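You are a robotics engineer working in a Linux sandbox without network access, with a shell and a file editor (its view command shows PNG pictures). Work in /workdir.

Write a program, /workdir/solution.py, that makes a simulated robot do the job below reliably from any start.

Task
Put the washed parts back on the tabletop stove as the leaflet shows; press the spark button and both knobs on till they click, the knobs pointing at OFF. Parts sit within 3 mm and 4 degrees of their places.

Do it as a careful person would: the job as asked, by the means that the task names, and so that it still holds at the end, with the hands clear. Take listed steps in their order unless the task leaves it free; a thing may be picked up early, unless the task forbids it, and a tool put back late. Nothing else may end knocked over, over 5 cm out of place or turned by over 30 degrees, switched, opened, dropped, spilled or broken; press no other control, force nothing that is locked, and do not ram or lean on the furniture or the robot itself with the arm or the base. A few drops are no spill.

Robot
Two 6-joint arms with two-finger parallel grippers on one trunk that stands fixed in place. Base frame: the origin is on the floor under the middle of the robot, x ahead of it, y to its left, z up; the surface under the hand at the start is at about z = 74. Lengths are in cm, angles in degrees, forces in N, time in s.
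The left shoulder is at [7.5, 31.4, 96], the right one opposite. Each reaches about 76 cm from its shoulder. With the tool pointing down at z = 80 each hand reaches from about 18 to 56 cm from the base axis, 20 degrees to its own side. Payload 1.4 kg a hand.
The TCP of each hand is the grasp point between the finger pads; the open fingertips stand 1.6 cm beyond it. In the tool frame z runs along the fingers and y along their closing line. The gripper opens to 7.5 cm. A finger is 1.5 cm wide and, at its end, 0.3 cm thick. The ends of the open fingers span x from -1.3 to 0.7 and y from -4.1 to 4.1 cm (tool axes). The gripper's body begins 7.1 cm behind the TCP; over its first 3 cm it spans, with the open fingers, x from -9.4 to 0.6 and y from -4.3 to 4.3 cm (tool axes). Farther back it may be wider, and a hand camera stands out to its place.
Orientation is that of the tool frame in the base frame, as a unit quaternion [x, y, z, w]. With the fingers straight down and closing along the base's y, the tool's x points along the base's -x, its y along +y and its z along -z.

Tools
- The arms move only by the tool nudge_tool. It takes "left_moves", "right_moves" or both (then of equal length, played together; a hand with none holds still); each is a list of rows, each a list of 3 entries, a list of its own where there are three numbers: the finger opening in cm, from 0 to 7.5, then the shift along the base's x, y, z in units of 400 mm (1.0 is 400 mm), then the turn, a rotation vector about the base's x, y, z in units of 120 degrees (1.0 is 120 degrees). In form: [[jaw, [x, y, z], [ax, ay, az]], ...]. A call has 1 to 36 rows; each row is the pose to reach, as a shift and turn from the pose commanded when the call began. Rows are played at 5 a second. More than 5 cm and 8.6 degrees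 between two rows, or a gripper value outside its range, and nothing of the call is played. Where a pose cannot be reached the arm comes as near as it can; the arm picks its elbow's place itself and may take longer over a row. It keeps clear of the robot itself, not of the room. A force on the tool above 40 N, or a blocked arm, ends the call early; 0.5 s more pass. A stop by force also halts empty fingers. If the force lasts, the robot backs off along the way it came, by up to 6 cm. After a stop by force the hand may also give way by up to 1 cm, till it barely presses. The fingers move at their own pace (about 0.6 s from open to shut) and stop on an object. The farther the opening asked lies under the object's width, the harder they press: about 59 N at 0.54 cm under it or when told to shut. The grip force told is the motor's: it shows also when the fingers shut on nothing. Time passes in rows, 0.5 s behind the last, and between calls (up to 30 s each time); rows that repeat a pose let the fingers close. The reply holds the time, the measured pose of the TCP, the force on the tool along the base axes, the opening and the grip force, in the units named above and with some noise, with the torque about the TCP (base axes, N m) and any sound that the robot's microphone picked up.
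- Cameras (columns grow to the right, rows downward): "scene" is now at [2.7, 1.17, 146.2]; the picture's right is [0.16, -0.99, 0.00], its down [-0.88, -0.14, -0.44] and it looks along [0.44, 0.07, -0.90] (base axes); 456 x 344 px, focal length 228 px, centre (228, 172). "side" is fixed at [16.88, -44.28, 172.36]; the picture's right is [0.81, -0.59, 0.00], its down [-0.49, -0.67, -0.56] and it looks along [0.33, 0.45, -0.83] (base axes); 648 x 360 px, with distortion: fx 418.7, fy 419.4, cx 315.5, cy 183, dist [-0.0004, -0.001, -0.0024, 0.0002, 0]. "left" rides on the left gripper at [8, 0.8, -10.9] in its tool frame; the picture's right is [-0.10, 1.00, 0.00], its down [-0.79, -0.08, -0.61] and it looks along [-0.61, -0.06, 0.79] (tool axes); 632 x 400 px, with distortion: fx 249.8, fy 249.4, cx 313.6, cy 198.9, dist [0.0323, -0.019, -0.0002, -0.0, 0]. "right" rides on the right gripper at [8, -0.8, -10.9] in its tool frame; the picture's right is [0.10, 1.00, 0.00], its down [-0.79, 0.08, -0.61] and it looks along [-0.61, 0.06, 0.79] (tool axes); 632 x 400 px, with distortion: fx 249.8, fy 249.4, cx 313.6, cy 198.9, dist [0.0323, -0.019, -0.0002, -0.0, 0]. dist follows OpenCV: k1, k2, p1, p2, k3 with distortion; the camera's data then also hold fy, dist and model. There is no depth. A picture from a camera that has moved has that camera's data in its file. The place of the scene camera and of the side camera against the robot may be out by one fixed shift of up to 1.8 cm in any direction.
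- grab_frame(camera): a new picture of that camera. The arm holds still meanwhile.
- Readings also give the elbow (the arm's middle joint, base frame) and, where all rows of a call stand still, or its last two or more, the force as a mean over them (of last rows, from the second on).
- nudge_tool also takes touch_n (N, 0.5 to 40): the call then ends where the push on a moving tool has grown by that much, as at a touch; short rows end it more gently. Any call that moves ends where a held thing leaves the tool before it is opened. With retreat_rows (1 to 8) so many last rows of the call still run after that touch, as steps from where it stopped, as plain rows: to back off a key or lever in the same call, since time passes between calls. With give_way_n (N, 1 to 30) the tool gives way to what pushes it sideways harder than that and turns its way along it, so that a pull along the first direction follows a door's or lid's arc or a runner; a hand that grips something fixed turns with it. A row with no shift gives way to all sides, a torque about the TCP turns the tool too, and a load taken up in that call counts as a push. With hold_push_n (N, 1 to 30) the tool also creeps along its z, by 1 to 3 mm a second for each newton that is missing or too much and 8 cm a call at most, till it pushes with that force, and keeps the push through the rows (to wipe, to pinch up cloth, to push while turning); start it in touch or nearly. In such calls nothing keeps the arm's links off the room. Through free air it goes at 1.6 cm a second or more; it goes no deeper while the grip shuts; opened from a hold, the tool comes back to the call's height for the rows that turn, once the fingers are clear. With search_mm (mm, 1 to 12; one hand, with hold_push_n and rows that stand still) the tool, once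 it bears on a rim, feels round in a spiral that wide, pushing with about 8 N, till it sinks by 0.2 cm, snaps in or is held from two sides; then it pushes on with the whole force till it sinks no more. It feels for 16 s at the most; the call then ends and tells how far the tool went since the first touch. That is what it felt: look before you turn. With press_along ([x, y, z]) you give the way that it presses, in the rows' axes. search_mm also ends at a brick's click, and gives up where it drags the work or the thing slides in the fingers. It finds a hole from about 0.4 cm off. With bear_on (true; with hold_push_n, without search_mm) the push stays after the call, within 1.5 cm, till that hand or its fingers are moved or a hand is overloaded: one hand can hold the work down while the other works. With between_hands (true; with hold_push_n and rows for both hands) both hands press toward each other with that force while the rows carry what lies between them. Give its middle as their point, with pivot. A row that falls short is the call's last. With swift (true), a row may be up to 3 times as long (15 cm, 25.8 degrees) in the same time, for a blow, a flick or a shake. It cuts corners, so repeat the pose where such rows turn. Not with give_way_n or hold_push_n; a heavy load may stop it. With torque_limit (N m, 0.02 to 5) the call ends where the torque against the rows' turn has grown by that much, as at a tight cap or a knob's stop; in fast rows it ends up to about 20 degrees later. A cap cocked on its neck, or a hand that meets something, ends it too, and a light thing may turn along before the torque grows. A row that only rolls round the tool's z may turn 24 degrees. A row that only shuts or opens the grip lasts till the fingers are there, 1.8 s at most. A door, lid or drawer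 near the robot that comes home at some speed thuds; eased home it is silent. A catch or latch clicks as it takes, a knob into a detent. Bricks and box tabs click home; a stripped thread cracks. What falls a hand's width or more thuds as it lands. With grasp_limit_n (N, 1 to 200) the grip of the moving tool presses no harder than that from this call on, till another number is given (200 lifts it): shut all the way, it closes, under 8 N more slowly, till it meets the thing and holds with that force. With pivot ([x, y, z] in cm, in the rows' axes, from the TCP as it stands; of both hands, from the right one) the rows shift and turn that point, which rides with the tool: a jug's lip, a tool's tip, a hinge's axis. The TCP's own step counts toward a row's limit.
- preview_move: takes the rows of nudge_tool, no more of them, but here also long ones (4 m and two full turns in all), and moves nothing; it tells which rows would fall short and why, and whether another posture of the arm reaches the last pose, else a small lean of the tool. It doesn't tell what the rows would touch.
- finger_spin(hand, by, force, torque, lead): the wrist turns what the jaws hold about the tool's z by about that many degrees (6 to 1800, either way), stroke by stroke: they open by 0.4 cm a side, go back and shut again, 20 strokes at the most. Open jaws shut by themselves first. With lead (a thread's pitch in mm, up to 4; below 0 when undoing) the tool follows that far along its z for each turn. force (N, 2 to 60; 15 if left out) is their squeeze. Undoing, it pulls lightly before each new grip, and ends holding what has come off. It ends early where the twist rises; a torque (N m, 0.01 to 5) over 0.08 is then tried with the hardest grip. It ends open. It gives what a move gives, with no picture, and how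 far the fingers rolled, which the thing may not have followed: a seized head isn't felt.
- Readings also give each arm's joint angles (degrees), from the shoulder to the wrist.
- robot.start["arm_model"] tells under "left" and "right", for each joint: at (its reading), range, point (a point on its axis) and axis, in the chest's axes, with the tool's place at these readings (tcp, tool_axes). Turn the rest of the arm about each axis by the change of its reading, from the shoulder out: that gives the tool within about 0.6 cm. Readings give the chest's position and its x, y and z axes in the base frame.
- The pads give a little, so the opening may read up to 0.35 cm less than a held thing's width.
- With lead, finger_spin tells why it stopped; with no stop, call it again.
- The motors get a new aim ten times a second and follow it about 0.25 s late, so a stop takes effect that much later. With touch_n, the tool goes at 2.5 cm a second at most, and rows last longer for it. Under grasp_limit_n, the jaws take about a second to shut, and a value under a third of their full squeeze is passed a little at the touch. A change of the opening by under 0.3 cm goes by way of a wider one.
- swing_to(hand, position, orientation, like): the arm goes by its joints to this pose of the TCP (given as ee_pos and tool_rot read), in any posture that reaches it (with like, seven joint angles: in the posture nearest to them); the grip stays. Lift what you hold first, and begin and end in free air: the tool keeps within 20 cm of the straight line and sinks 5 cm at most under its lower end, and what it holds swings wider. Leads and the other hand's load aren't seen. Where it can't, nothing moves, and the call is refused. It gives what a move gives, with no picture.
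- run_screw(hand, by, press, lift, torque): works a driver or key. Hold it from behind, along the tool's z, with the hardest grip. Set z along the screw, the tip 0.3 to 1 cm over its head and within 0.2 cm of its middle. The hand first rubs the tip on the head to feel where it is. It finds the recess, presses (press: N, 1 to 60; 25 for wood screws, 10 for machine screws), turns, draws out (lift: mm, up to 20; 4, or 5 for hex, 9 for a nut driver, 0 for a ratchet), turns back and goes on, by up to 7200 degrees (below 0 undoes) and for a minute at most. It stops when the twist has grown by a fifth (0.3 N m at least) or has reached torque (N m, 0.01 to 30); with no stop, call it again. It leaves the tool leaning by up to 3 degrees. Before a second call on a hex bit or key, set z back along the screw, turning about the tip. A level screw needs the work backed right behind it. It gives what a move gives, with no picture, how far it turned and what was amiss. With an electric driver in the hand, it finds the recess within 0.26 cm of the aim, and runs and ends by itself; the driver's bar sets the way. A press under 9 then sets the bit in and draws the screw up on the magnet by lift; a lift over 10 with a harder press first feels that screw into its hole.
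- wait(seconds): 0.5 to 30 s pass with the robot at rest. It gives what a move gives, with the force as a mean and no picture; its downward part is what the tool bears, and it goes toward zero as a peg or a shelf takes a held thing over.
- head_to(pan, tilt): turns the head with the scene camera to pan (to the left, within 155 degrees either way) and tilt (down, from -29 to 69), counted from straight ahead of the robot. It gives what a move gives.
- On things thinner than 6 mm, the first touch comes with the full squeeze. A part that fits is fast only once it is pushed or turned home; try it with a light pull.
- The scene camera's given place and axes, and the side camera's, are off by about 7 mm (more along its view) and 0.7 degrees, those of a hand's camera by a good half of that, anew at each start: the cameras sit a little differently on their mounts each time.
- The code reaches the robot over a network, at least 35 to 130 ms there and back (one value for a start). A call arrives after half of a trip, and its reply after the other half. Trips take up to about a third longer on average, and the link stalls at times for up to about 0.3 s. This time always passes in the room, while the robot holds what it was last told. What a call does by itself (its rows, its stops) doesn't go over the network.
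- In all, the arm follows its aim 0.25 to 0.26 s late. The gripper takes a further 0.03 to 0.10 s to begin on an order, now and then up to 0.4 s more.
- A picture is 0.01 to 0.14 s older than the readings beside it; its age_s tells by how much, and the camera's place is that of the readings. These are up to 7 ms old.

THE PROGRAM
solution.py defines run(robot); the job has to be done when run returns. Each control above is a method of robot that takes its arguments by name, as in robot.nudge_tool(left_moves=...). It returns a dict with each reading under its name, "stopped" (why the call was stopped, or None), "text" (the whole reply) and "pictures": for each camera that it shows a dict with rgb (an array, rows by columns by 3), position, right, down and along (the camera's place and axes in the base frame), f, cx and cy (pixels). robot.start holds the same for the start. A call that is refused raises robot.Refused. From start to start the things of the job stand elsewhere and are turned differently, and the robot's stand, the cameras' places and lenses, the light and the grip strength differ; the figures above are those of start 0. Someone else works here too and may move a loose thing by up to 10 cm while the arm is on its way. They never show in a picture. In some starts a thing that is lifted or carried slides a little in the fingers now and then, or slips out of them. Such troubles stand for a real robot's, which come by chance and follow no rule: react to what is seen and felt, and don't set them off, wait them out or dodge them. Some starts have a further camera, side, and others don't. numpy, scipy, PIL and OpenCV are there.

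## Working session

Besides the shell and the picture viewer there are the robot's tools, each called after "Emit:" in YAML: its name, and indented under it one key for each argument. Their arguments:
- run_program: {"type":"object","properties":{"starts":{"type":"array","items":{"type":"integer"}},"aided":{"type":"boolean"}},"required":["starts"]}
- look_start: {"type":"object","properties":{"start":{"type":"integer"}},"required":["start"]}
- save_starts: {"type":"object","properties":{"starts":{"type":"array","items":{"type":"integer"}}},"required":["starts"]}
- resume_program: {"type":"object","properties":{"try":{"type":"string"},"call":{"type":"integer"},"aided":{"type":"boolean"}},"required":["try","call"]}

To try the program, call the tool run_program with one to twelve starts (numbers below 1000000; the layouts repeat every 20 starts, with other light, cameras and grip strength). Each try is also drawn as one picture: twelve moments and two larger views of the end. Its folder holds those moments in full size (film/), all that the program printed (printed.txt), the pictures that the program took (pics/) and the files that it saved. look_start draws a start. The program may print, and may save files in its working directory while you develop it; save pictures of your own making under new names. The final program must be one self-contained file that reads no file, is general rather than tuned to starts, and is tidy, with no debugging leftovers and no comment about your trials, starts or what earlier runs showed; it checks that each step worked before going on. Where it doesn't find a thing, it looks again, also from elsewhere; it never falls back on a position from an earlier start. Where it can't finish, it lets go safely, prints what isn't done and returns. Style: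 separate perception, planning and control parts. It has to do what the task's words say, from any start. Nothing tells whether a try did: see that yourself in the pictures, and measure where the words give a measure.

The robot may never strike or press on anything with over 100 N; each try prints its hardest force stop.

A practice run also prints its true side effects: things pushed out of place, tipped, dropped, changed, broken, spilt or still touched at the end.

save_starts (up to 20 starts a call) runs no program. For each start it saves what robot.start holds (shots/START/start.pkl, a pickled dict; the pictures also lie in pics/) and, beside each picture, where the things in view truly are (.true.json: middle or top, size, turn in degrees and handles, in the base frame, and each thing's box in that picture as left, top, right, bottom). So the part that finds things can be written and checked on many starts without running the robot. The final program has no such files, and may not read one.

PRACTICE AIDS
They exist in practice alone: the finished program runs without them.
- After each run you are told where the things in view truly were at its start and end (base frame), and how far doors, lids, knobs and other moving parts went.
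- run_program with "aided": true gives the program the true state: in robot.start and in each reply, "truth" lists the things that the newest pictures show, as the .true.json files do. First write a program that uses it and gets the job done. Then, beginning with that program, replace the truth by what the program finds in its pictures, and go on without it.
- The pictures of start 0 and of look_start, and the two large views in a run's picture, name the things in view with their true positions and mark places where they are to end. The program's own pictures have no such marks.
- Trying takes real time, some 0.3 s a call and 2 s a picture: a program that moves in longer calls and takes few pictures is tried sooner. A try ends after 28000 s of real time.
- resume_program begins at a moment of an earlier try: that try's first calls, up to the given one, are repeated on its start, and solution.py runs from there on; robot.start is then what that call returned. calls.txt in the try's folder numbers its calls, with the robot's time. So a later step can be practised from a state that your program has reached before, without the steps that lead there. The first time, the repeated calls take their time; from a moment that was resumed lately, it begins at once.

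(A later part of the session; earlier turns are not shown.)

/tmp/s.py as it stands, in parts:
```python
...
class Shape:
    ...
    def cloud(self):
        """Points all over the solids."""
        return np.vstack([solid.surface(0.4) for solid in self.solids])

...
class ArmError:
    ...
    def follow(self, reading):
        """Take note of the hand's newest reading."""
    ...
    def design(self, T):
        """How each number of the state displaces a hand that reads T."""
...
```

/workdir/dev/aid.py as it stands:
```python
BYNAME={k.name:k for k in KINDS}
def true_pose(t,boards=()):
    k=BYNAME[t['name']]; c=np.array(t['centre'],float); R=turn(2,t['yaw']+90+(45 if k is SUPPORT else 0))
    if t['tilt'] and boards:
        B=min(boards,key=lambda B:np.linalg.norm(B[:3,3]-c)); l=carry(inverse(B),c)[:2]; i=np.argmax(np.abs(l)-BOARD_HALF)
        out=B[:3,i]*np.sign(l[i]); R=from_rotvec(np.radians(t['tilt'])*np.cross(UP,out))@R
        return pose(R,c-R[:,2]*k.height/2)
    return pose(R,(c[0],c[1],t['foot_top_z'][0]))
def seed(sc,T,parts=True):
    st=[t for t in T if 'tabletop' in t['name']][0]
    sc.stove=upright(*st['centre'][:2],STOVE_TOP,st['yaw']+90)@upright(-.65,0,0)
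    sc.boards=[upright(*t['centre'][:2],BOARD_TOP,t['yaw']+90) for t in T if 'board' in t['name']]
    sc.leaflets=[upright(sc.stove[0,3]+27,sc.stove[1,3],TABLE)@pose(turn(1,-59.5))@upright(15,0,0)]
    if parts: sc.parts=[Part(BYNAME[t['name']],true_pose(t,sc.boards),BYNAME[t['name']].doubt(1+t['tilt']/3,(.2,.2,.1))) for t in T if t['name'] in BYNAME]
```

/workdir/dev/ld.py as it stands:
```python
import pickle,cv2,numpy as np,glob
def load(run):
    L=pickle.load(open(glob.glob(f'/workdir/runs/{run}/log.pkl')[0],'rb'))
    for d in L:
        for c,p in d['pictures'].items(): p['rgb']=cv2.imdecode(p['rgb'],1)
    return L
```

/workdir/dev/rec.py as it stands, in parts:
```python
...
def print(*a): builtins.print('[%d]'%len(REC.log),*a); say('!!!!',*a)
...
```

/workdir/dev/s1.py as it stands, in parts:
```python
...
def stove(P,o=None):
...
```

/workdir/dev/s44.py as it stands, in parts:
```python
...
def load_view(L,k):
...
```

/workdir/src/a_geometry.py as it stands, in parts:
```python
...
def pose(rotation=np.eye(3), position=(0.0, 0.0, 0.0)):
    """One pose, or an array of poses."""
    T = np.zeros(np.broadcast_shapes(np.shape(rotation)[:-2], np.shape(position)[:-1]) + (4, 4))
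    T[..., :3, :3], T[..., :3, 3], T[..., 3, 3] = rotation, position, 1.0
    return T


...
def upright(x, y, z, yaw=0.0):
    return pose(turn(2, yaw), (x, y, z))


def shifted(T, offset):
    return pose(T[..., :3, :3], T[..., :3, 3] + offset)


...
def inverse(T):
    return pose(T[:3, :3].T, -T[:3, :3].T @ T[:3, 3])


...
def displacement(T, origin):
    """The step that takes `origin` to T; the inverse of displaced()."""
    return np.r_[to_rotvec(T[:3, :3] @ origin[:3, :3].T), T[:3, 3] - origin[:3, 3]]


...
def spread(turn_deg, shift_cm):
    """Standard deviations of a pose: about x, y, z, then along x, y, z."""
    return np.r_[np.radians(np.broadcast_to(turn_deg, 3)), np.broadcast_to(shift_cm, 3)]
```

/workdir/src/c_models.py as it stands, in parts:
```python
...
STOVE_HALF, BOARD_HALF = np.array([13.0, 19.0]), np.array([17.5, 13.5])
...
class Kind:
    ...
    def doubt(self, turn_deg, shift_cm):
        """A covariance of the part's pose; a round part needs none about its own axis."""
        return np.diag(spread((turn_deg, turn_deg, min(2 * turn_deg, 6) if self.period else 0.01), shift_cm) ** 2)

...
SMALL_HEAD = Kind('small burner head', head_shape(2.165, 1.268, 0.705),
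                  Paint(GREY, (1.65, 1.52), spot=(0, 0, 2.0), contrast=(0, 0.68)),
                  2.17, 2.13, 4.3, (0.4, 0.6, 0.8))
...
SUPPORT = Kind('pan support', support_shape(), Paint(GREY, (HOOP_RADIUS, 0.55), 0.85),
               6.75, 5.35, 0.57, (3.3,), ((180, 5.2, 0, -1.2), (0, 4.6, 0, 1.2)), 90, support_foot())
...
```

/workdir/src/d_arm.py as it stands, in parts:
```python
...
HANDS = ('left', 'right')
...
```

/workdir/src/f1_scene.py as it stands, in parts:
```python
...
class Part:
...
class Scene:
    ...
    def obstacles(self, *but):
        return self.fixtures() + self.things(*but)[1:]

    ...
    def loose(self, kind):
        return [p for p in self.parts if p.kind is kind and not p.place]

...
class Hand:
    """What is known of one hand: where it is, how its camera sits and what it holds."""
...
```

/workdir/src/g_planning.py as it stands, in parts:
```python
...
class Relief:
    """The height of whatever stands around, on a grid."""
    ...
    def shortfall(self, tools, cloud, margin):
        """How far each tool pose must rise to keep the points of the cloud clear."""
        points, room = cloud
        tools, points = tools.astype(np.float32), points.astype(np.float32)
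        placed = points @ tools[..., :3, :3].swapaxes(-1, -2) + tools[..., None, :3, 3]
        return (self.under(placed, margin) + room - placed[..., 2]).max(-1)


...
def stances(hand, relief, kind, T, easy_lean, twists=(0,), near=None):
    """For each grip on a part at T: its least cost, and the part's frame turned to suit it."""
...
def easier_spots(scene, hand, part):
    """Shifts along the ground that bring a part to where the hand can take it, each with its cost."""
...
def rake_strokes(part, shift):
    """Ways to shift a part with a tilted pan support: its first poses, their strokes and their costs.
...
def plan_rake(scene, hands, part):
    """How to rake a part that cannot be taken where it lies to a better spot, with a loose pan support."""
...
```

```bash
cd /workdir && sed -n '88,268p' src/c_models.py
```

```text
    """A flat rectangle whose face is the plane z = 0."""
    shape = Shape(tone=1, spacing=1.0)
    for side in (1, -1):
        x, y = side * half_x, side * half_y
        shape.line([x, -half_y, 0], [x, half_y, 0], UP, [side, 0, 0])
        shape.line([-half_x, y, 0], [half_x, y, 0], UP, [0, side, 0])
    shape.solids.append(Block(box((-half_x, half_x), (-half_y, half_y), (-thickness, 0)), -0.05))
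    return shape


def pan_shape():
    return Shape(spacing=0.4).lathe([(3.116, 0, 1), (7.14, 0, 1), (7.206, 1.409, 0.5), (6.912, 1.409, 0.5),
                                     (6.7, 0.31, 0), (3.116, 0.31, 0.3)])


def head_shape(radius, boss, bore):
    return Shape(spacing=0.2).lathe([
        (0, 0, 0), (radius, 0, 1), (radius, 1.425, 0.3), (radius - 0.1, 1.523, 0.3), (boss, 1.523, 0.5),
        (boss, 1.79, 0), (boss - 0.19, 2.126, 0.5), (bore, 2.126, 1), (bore, 1.7, 0), (0, 1.7, 0)])


def ring_shape(radius, bore):
    return Shape(spacing=0.2).lathe([(bore, 0, 1), (radius, 0, 1), (radius, 1.28, 0), (bore, 1.28, 0.5)])


def cap_shape(radius):
    return Shape(tone=-1, spacing=0.2).lathe([
        (0, 0, 0), (radius - 1.1, 0, 0), (radius - 1.0, 0.56, 0), (radius, 0.56, 1), (radius, 1.19, 0),
        (0.6 * radius, 1.32, 0), (0, 1.4, 0)])


def support_foot():
    return Shape(tone=-1, spacing=0.4).lathe([(5.974, 0, 0), (6.752, 0, 0), (6.752, 0.548, 0), (5.974, 0.548, 0)])


def support_shape():
    shape = support_foot()
    for yaw in (0, 90, 180, 270):
        frame = upright(0, 0, 0, yaw)
        shape.prism([(6.032, 0.35), (6.68, 0.35), (6.684, 4.22), (5.815, 4.22)], 0.557, frame, crease=0)
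        shape.prism([(3.992, 4.023), (6.687, 4.023), (6.687, 5.067), (6.438, 5.345), (3.326, 5.345),
                     (3.326, 4.688)], 0.569, frame, crease=0)
    return shape


def knob_foot():
    return Shape(tone=-1, spacing=0.2).lathe([(0, 0, 0), (1.905, 0, 1), (1.905, 1.08, 0), (1.705, 1.33, 0),
                                              (0, 1.33, 0)])


def knob_shape():
    """The knob, with its white pointer along x."""
    shape = knob_foot()
    shape.prism([(-1.688, 1.03), (1.688, 1.03), (1.688, 2.774), (-1.688, 2.774)], 1.179, np.eye(4), 0.354,
                crease=0)
    pointer = [(0.212, -0.158, 2.774), (1.561, -0.158, 2.774), (1.561, 0.158, 2.774), (0.212, 0.158, 2.774)]
    for i in range(4):
        shape.line(pointer[i - 1], pointer[i], UP, UP, spacing=0.15)
    return shape


def button_shape():
    return Shape(spacing=0.15).lathe([(0, 0, 0), (1.097, 0, 1), (1.097, 1.773, 0), (0.899, 1.971, 0),
                                      (0, 1.971, 0)])


GREY = [(0.76, 1.08), (0.78, 1.08)]    # ranges of green to red, and of blue to green
BRASS = [(0.55, 1.02), (0.0, 0.76)]
RED = [(0.0, 0.55), (0.0, 2.0)]


@dataclass
class Paint:
    """The colours by which a part is told from others of a like outline."""
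    colour: list
    face: tuple                   # radius and height of a circle that has this colour
    shade: float = np.inf         # its greatest brightness against the ground around
    spot: tuple = (0, 0, 0)       # a telling point
    contrast: tuple = None        # the range of that point's brightness against the face


@dataclass(eq=False)
class Kind:
    """A kind of part. Its frame has its origin in the middle of its foot."""
    name: str
    shape: Shape
    paint: Paint
    radius: float
    height: float
    width: float          # of what the fingers pinch
    tips: tuple           # heights for the fingertips, the best first
    pinches: tuple = ((0, 0, 0, 0),)    # heading, x, y, and the change of x with the tool's lean
    period: int = 0       # the turn that brings it onto itself; 0 if it is round
    foot: Shape = None    # the round portion of a part that is not round
    twists: tuple = (0,)  # turns by which the closing fingers can bring it round

    @property
    def opening(self):
        return min(self.width + 1.8, FULL_OPENING)

    def doubt(self, turn_deg, shift_cm):
        """A covariance of the part's pose; a round part needs none about its own axis."""
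        return np.diag(spread((turn_deg, turn_deg, min(2 * turn_deg, 6) if self.period else 0.01), shift_cm) ** 2)

    def turns(self, twists=(0,)):
        """The turns that bring it onto itself, each with each of the twists."""
        return np.array([upright(0, 0, 0, yaw + twist) for yaw in range(0, 360, self.period or 10) for twist in twists])

    @cached_property
    def grips(self):
        """Poses of the tool in the part's frame, and what each costs for being shallow or short.

        At the end of the arm's reach a disc may be pinched short of its middle.
        """
        rows = []
        for tilt in (*range(-20, 45, 5), 45, 47.5, 50, 52.5, 55, 60, 65):
            sine = np.sin(np.radians(tilt))
            shorts = (0, 0.7, 1.3) if self.width > 4 and 40 <= tilt <= 55 else (0,)
            for heading, x, y, slide in self.pinches:
                R = pointing(heading, tilt)
                contact = R @ [0.5 * sine, 0, 1.6]
                lowest = min(R[2] @ [0.615, 0, 1.6], R[2] @ [-0.478, 0, 1.63])
                rows += [(pose(R, (x + slide * sine - short - contact[0], y - contact[1], tip - lowest)),
                          2 * (tip - self.tips[0]) + 1.5 * short ** 2) for tip in self.tips for short in shorts]
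        return [np.array(column) for column in zip(*rows)]


STOVE = stove_shape()
BOARD = sheet_shape(*BOARD_HALF, BOARD_TOP - TABLE)
LEAFLET = sheet_shape(15.0, 21.5, 0.3)

PAN = Kind('drip pan', pan_shape(), Paint(GREY, (5.0, 0.31)),
           7.21, 1.41, 0.3, (0.5, 0.75), ((0, 0, 7.05, 0), (0, 0, -7.05, 0)))
LARGE_HEAD = Kind('large burner head', head_shape(2.815, 1.924, 1.009),
                  Paint(GREY, (2.3, 1.52), spot=(0, 0, 1.9), contrast=(0, 0.68)),
                  2.82, 2.13, 5.6, (0.4, 0.6, 0.8))
SMALL_HEAD = Kind('small burner head', head_shape(2.165, 1.268, 0.705),
                  Paint(GREY, (1.65, 1.52), spot=(0, 0, 2.0), contrast=(0, 0.68)),
                  2.17, 2.13, 4.3, (0.4, 0.6, 0.8))
LARGE_RING = Kind('large flame ring', ring_shape(2.88, 1.965), Paint(BRASS, (2.35, 1.3)),
                  2.88, 1.3, 5.8, (0.25, 0.5, 0.75))
SMALL_RING = Kind('small flame ring', ring_shape(2.247, 1.324), Paint(BRASS, (1.75, 1.3)),
                  2.25, 1.3, 4.5, (0.25, 0.5, 0.75))
LARGE_CAP = Kind('large burner cap', cap_shape(2.911), Paint(GREY, (1.9, 1.3), 0.72, (0, 0, 1.4), (0.75, 1.7)),
                 2.91, 1.4, 5.8, (0.55, 0.75))
SMALL_CAP = Kind('small burner cap', cap_shape(2.25), Paint(GREY, (1.4, 1.3), 0.72, (0, 0, 1.4), (0.75, 1.7)),
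                 2.25, 1.4, 4.5, (0.55, 0.75))
SUPPORT = Kind('pan support', support_shape(), Paint(GREY, (HOOP_RADIUS, 0.55), 0.85),
               6.75, 5.35, 0.57, (3.3,), ((180, 5.2, 0, -1.2), (0, 4.6, 0, 1.2)), 90, support_foot())
KNOB = Kind('stove knob', knob_shape(), Paint(GREY, (1.35, 1.33), 1.05, (0.9, 0, 2.77), (1.45, np.inf)),
            1.9, 2.77, 1.18, (1.65,), ((0, 0, 0, 0), (180, 0, 0, 0)), 360, knob_foot(), twists=(0, -12, 12, -22, 22))
BUTTON = Kind('spark button', button_shape(), Paint(RED, (0.5, 1.97)), 1.1, 1.97, 2.2, (0.7,))
KINDS = (PAN, SUPPORT, LARGE_HEAD, SMALL_HEAD, LARGE_RING, SMALL_RING, LARGE_CAP, SMALL_CAP, KNOB, BUTTON)


@dataclass(eq=False)
class Place:
    """Where a part belongs on the stove."""
    name: str
    kind: Kind
    local: np.ndarray
    depth: float          # how far the part goes down over what receives it
    stop: float           # how far short of that it may stop while it is held
    clicks: bool = False


def leaflet_places():
    """The places in the leaflet's order; the large burner is the left one."""
    sides = (('left', SIDE_Y), ('right', -SIDE_Y))
    layers = [((PAN, PAN), 0.0, 0, 0.81, 0.3), ((LARGE_HEAD, SMALL_HEAD), 0.81, 0, 1.26, 0.35),
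              ((LARGE_RING, SMALL_RING), 2.34, 0, 0.7, 0.3), ((LARGE_CAP, SMALL_CAP), 3.08, 0, 0.6, 0.4),
              ((SUPPORT, SUPPORT), 0.3, 45, 1.1, 0.35)]
    places = [Place(f'{side} {kind.name}', kind, upright(BURNER_X, y, z, yaw), depth, stop)
              for kinds, z, yaw, depth, stop in layers for kind, (side, y) in zip(kinds, sides)]
    places += [Place(f'{side} {KNOB.name}', KNOB, upright(STEM_X, y, 0.03), 1.2, 0.7, True) for side, y in sides]
    return places + [Place(BUTTON.name, BUTTON, upright(STEM_X, 0, 0.03), 1.2, 0.7, True)]


PLACES = leaflet_places()
```

```bash
cd /workdir && cat dev/ba.py | head -20; cat > dev/st8.py <<'E'
"""scene and hands from a log"""
exec(open('/workdir/dev/s44.py').read().split("if __name__")[0])
def state(run,k):
    L=pickle.load(open(f'/workdir/runs/{run}/log.pkl','rb')); v,sc,n=load_view(L,k)
    hands=[]
    for h in HANDS:
        p=dict(next(d['pictures'][h] for d in L[1:4] if h in d['pictures'])); p['rgb']=cv2.imdecode(p['rgb'],1)
        H=Hand(h,L[0],p); hands.append(H)
        for j in range(k+1):
            m=L[j].get('note')
            if m and m['hand']==h:
                q=L[j]['pictures'][h]; V=pose(np.c_[q['right'],q['down'],q['along']],q['position']); H.mount=m['mount']
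                H.error.follow(V@inverse(H.stated_mount)); d=H.error.design(H.error.reading); P=H.error.covariance
                G=P@d.T@np.linalg.inv(d@P@d.T+np.diag(spread(.1,.05)**2)); H.error.state=H.error.state+G@(displacement(m['tool'],H.error.reading)-d@H.error.state); H.error.covariance=P-G@d@P
        H.aim=H.error.reading
    return L,sc,hands
E
cat > dev/r11.py <<'E'
exec(open('/workdir/dev/st8.py').read())
L,sc,hands=state('025_start50',191); h=hands[1]
part=Part(SMALL_HEAD,upright(72,-10,74),SMALL_HEAD.doubt(1,.1)); sc.parts.append(part)
print(sc.stove[:3,3],[b[:3,3] for b in sc.boards],BOARD_HALF,[(p.kind.name,p.pose[:3,3].round(1)) for p in sc.parts if p.pose[1,3]<0])
rel=Relief(sc.obstacles(part))
print('     ',' '.join('%5.0f'%y for y in range(-6,-36,-2)))
for x in (69,70,71,72,73,74):
    print(x,'  ',' '.join('%5.1f'%stances(h,rel,SMALL_HEAD,upright(x,y,74),35)[0].min() for y in range(-6,-36,-2)))
for c,s in sorted(easier_spots(sc,h,part),key=lambda s:s[0])[:10]: print(round(c,1),s.round(1))
try: print(plan_rake(sc,hands,part).cost)
except Mishap as e: print(e)
E
OMP_NUM_THREADS=1 python dev/r11.py
```

```text
"""development only: bundle adjustment of model dimensions from edges"""
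import sys,os; sys.path.insert(0,'/workdir/dev')
from ld import *; from mont import mont
import glob
for f in sorted(glob.glob('/workdir/src/*.py')):
    exec(compile(open(f).read(),f,'exec'))
np.set_printoptions(precision=3,suppress=True,linewidth=170)
def draw(view,items,scale=2,others=(),flip=True,crop=None,gamma=.7,color=(255,0,255)):
    im=cv2.resize((255*(view.rgb[...,::-1]/255)**gamma).astype('u1'),None,fx=scale,fy=scale,interpolation=cv2.INTER_CUBIC)
    C=inverse(view.camera); pl=[(s,C@T) for s,T in items]; oth=[(s,C@T) for s,T in others]
    for i,(s,T) in enumerate(pl):
        e=view.edges_of(s,T,pl[:i]+pl[i+1:]+oth)
        for u in view.pixels(carry(T,e.points)):
            cv2.circle(im,tuple(np.round(((u+.5)*scale-.5)*8).astype(int)),6 if scale>1.5 else 3,color,-1,cv2.LINE_AA,3)
        for m in s.marks:
            u=view.pixels(carry(T,[*m[:2],0])); cv2.circle(im,tuple(np.round(((u+.5)*scale-.5)*8).astype(int)),12,(0,255,0),-1,cv2.LINE_AA,3)
    if crop is not None:
        u=view.project(crop[0]); x,y=(u*scale).astype(int); h=int(crop[1]*scale)
        im=cv2.copyMakeBorder(im,h+2000,h+2000,h+2000,h+2000,0)[y+2000:y+2000+2*h,x+2000:x+2000+2*h]
    return im[::-1,::-1].copy() if flip else im
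[50.515  7.498 80.6  ] [array([53.061, 41.911, 74.6  ]), array([ 50.711, -28.168,  74.6  ])] [17.5 13.5] [('large flame ring', array([ 52.4, -17.5,  74.6])), ('pan support', array([ 60.6, -24.4,  74.6])), ('small burner cap', array([ 43.5, -16.9,  74.5])), ('stove knob', array([ 33.8, -23.2,  74.5])), ('spark button', array([ 50.9, -26.3,  74.7])), ('drip pan', array([54.3, -2.1, 80.6])), ('small burner head', array([ 72., -10.,  74.]))]
         -6    -8   -10   -12   -14   -16   -18   -20   -22   -24   -26   -28   -30   -32   -34
69      inf   inf   inf   inf   4.6   5.4   7.3   3.6   inf  10.0   9.5   3.7   4.7   2.5   2.5
70      inf   inf   inf  10.1   inf   inf   9.6   5.0   inf   inf   8.3   5.0   6.2   3.3   2.2
71      inf   inf   inf   5.2   5.5   5.7   inf  10.2   inf   inf   3.7   3.4   5.7   3.2   2.1
72      inf   inf   inf   3.8   4.7   5.2   inf   4.7   8.8   7.9   5.9   3.9   inf   4.0   2.5
73      inf   inf   inf   5.0   5.4   4.8   8.8   4.9  10.4   3.7   7.9   5.9   4.5   3.3   3.1
74      inf   inf   inf   7.4   7.4   6.8   4.8   7.6  12.9   3.6   5.1   4.2   3.5   3.4   3.1
4.8 [  1.8 -13.9   0. ]
5.4 [-0.8 -1.8  0. ]
5.5 [-1.5 -3.7  0. ]
5.6 [-3.5 -6.1  0. ]
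6.1 [-1.5 -2.6  0. ]
8.3 [-3.  -5.2  0. ]
10.3 [-1.8 -2.4  0. ]
10.4 [-2.8 -2.8  0. ]
10.6 [-2.4 -3.2  0. ]
11.8 [-2.1 -2.1  0. ]
the small burner head is out of reach
```

```bash
cd /workdir && for r in 021_start50 021_start70 021_start90 021_start110 025_start50 025_start70 025_start90 025_start110 025_start150; do echo $r $(grep -A45 "RAKE" runs/$r/dev.txt | grep -E "RAKE|admit small burner head" | sed 's/admit small burner head//; s/== RAKE right//' | cut -c1-75); done; cat > dev/r11.py <<'E'
exec(open('/workdir/dev/st8.py').read())
L,sc,hands=state('025_start50',191); hand=hands[1]
sc.parts=[p for p in sc.parts if p.kind is not SMALL_HEAD]
part=Part(SMALL_HEAD,upright(72,-10,74),SMALL_HEAD.doubt(1,.1)); sc.parts.append(part)
rake=[p for p in sc.loose(SUPPORT) if p.pose[1,3]<0][0]; rake.pose=upright(41.4,-34.5,74.6,0)
print(sc.leaflets[0].round(2))
rel=Relief(sc.obstacles(part))
print('     ',' '.join('%5.0f'%y for y in range(-6,-36,-2)))
for x in (69,70,71,72,73,74):
    print(x,'  ',' '.join('%5.1f'%stances(hand,rel,SMALL_HEAD,upright(x,y,74),35)[0].min() for y in range(-6,-36,-2)))
before, after = Relief(sc.obstacles(rake)), Relief(sc.obstacles(rake, part)); hoop=(SUPPORT.shape.cloud[::4], 0.1)
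picks = stances(hand, before, SUPPORT, rake.pose, 60)
for c,shift in sorted(easier_spots(sc,hand,part),key=lambda s:s[0])[:8]:
    frames, strokes, cost = rake_strokes(part, shift); n=[]
    for relief, share in ((before, 0), (after, 0.33), (after, 0.67), (after, 1)):
        cost += np.where(relief.shortfall(shifted(frames, share * strokes), hoop, 0.4) > 0, np.inf, 0); n.append(np.isfinite(cost).sum())
    ok=[]
    for i in np.argsort(cost)[:min(n[-1],150)]:
        d=stances(hand, before, SUPPORT, frames[i], 60); ok.append((np.isfinite(d[0].min()),np.isfinite((d[0]+picks[0]).min())))
    print(round(c,1),shift.round(1),n,np.sum(ok,0))
E
OMP_NUM_THREADS=1 python dev/r11.py
```

```text
021_start50 [ -0. -11. 0.] cost 12.0 tilt 60 lean 60 pick 48 slack 3.00 m1.48 at 71.3 -12.6 74.0 l0 TRUE [71.3, -11.7] y7.0 t0 z74.0 m1.46 at 71.5 -12.5 74.0 l0 TRUE [71.3, -11.7] y7.0 t0 z74.0
021_start70 [ -0. -13. 0.] cost 12.3 tilt 60 lean 60 pick 48 slack 2.80 m1.33 at 72.5 -13.4 74.1 l0 TRUE [71.0, -13.2] y7.0 t0 z74.0 m1.42 at 72.6 -13.4 74.0 l0 TRUE [71.0, -13.2] y7.0 t0 z74.0
021_start90 [ -0. -13. 0.] cost 12.4 tilt 60 lean 60 pick 50 slack 3.09 m1.28 at 72.0 -12.3 74.1 l0 TRUE [71.0, -13.3] y5.0 t0 z74.0 m1.32 at 72.1 -12.1 74.0 l0 TRUE [71.0, -13.3] y5.0 t0 z74.0 m1.22 at 72.0 -12.2 74.0 l0 TRUE [71.0, -13.3] y5.0 t0 z74.0
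021_start110 [ -0. -11. 0.] cost 12.1 tilt 60 lean 60 pick 47 slack 2.58 m1.33 at 71.7 -11.0 74.1 l0 TRUE [71.1, -11.5] y5.0 t0 z74.0 m1.44 at 71.8 -10.9 74.0 l0 TRUE [71.1, -11.5] y5.0 t0 z74.0 [ 0.7 -15. 0. ] cost 16.3 tilt 50 lean 46 pick 52 slack 3.66 m1.13 at 71.3 -24.7 74.3 l1 TRUE [70.9, -25.2] y7.0 t0 z74.0 m1.26 at 71.7 -24.6 74.1 l0 TRUE [70.9, -25.2] y7.0 t0 z74.0
025_start50 [ 1.2 -8.9 0. ] cost 12.5 tilt 70 lean 65 pick 40 slack 3.21 m1.41 at 72.0 -10.0 74.0 l0 TRUE [71.6, -9.2] y0.0 t0 z74.0 m1.24 at 72.0 -10.0 74.0 l0 TRUE [71.6, -9.2] y0.0 t0 z74.0 m1.41 at 72.0 -9.9 74.0 l0 TRUE [71.6, -9.2] y0.0 t0 z74.0 m1.24 at 71.9 -10.0 74.0 l0 TRUE [71.6, -9.2] y0.0 t0 z74.0
025_start70 [ -0. -13. 0.] cost 12.2 tilt 60 lean 60 pick 48 slack 2.86 m1.32 at 72.5 -13.5 74.1 l0 TRUE [71.0, -13.3] y9.0 t0 z74.0
025_start90 [ -0. -11. 0.] cost 11.2 tilt 60 lean 60 pick 50 slack 3.15 [ -0. -11. 0.] cost 11.5 tilt 60 lean 60 pick 50 slack 3.12 m1.32 at 72.0 -10.4 74.1 l0 TRUE [71.1, -11.4] y5.0 t0 z74.0 m1.31 at 72.1 -10.4 74.0 l0 TRUE [71.1, -11.4] y5.0 t0 z74.0
025_start110 [ -0. -11. 0.] cost 12.1 tilt 60 lean 60 pick 47 slack 2.44 m1.37 at 72.0 -11.1 74.1 l0 TRUE [71.3, -11.6] y36.0 t0 z74.0
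025_start150 [ -0. -13. 0.] cost 12.2 tilt 60 lean 60 pick 47 slack 2.70 m1.21 at 73.6 -13.5 74.0 l0 TRUE [71.0, -13.4] y36.0 t0 z74.0 m1.19 at 73.6 -13.5 74.0 l0 TRUE [71.0, -13.4] y36.0 t0 z74.0
[[ 0.55  0.19 -0.81 85.56]
 [-0.1   0.98  0.17  5.6 ]
 [ 0.83 -0.01  0.56 87.01]
 [ 0.    0.    0.    1.  ]]
         -6    -8   -10   -12   -14   -16   -18   -20   -22   -24   -26   -28   -30   -32   -34
69      inf   inf   inf   inf   3.2   2.2   1.8   1.8   1.8   1.6   1.8   1.8   1.8   2.1   2.2
70      inf   inf   inf   6.1   3.0   2.2   1.7   1.7   1.7   1.7   1.7   1.7   1.7   1.7   1.8
71      inf   inf   inf   5.2   3.2   2.3   1.9   1.8   1.8   1.8   1.7   1.7   1.7   1.7   1.7
72      inf   inf   inf   3.8   4.0   2.7   2.3   2.0   2.0   2.0   1.9   1.9   1.9   1.9   1.9
73      inf   inf   inf   5.0   4.2   3.5   3.1   2.7   2.5   2.3   2.2   2.1   2.1   2.1   2.2
74      inf   inf   inf   7.4   5.6   4.9   4.2   3.6   3.3   3.1   2.9   2.8   2.8   2.8   2.9
2.7 [-2.3 -5.5  0. ] [np.int64(2), np.int64(0), np.int64(0), np.int64(0)] 0.0
2.8 [-3.  -5.2  0. ] [np.int64(0), np.int64(0), np.int64(0), np.int64(0)] 0.0
2.9 [-3.5 -6.1  0. ] [np.int64(0), np.int64(0), np.int64(0), np.int64(0)] 0.0
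3.1 [-1.9 -4.6  0. ] [np.int64(2), np.int64(0), np.int64(0), np.int64(0)] 0.0
3.6 [-2.  -3.5  0. ] [np.int64(0), np.int64(0), np.int64(0), np.int64(0)] 0.0
4.0 [-1.5 -3.7  0. ] [np.int64(2), np.int64(0), np.int64(0), np.int64(0)] 0.0
4.3 [  1.8 -13.9   0. ] [np.int64(94), np.int64(45), np.int64(6), np.int64(0)] 0.0
4.5 [-2.8 -2.8  0. ] [np.int64(0), np.int64(0), np.int64(0), np.int64(0)] 0.0
```

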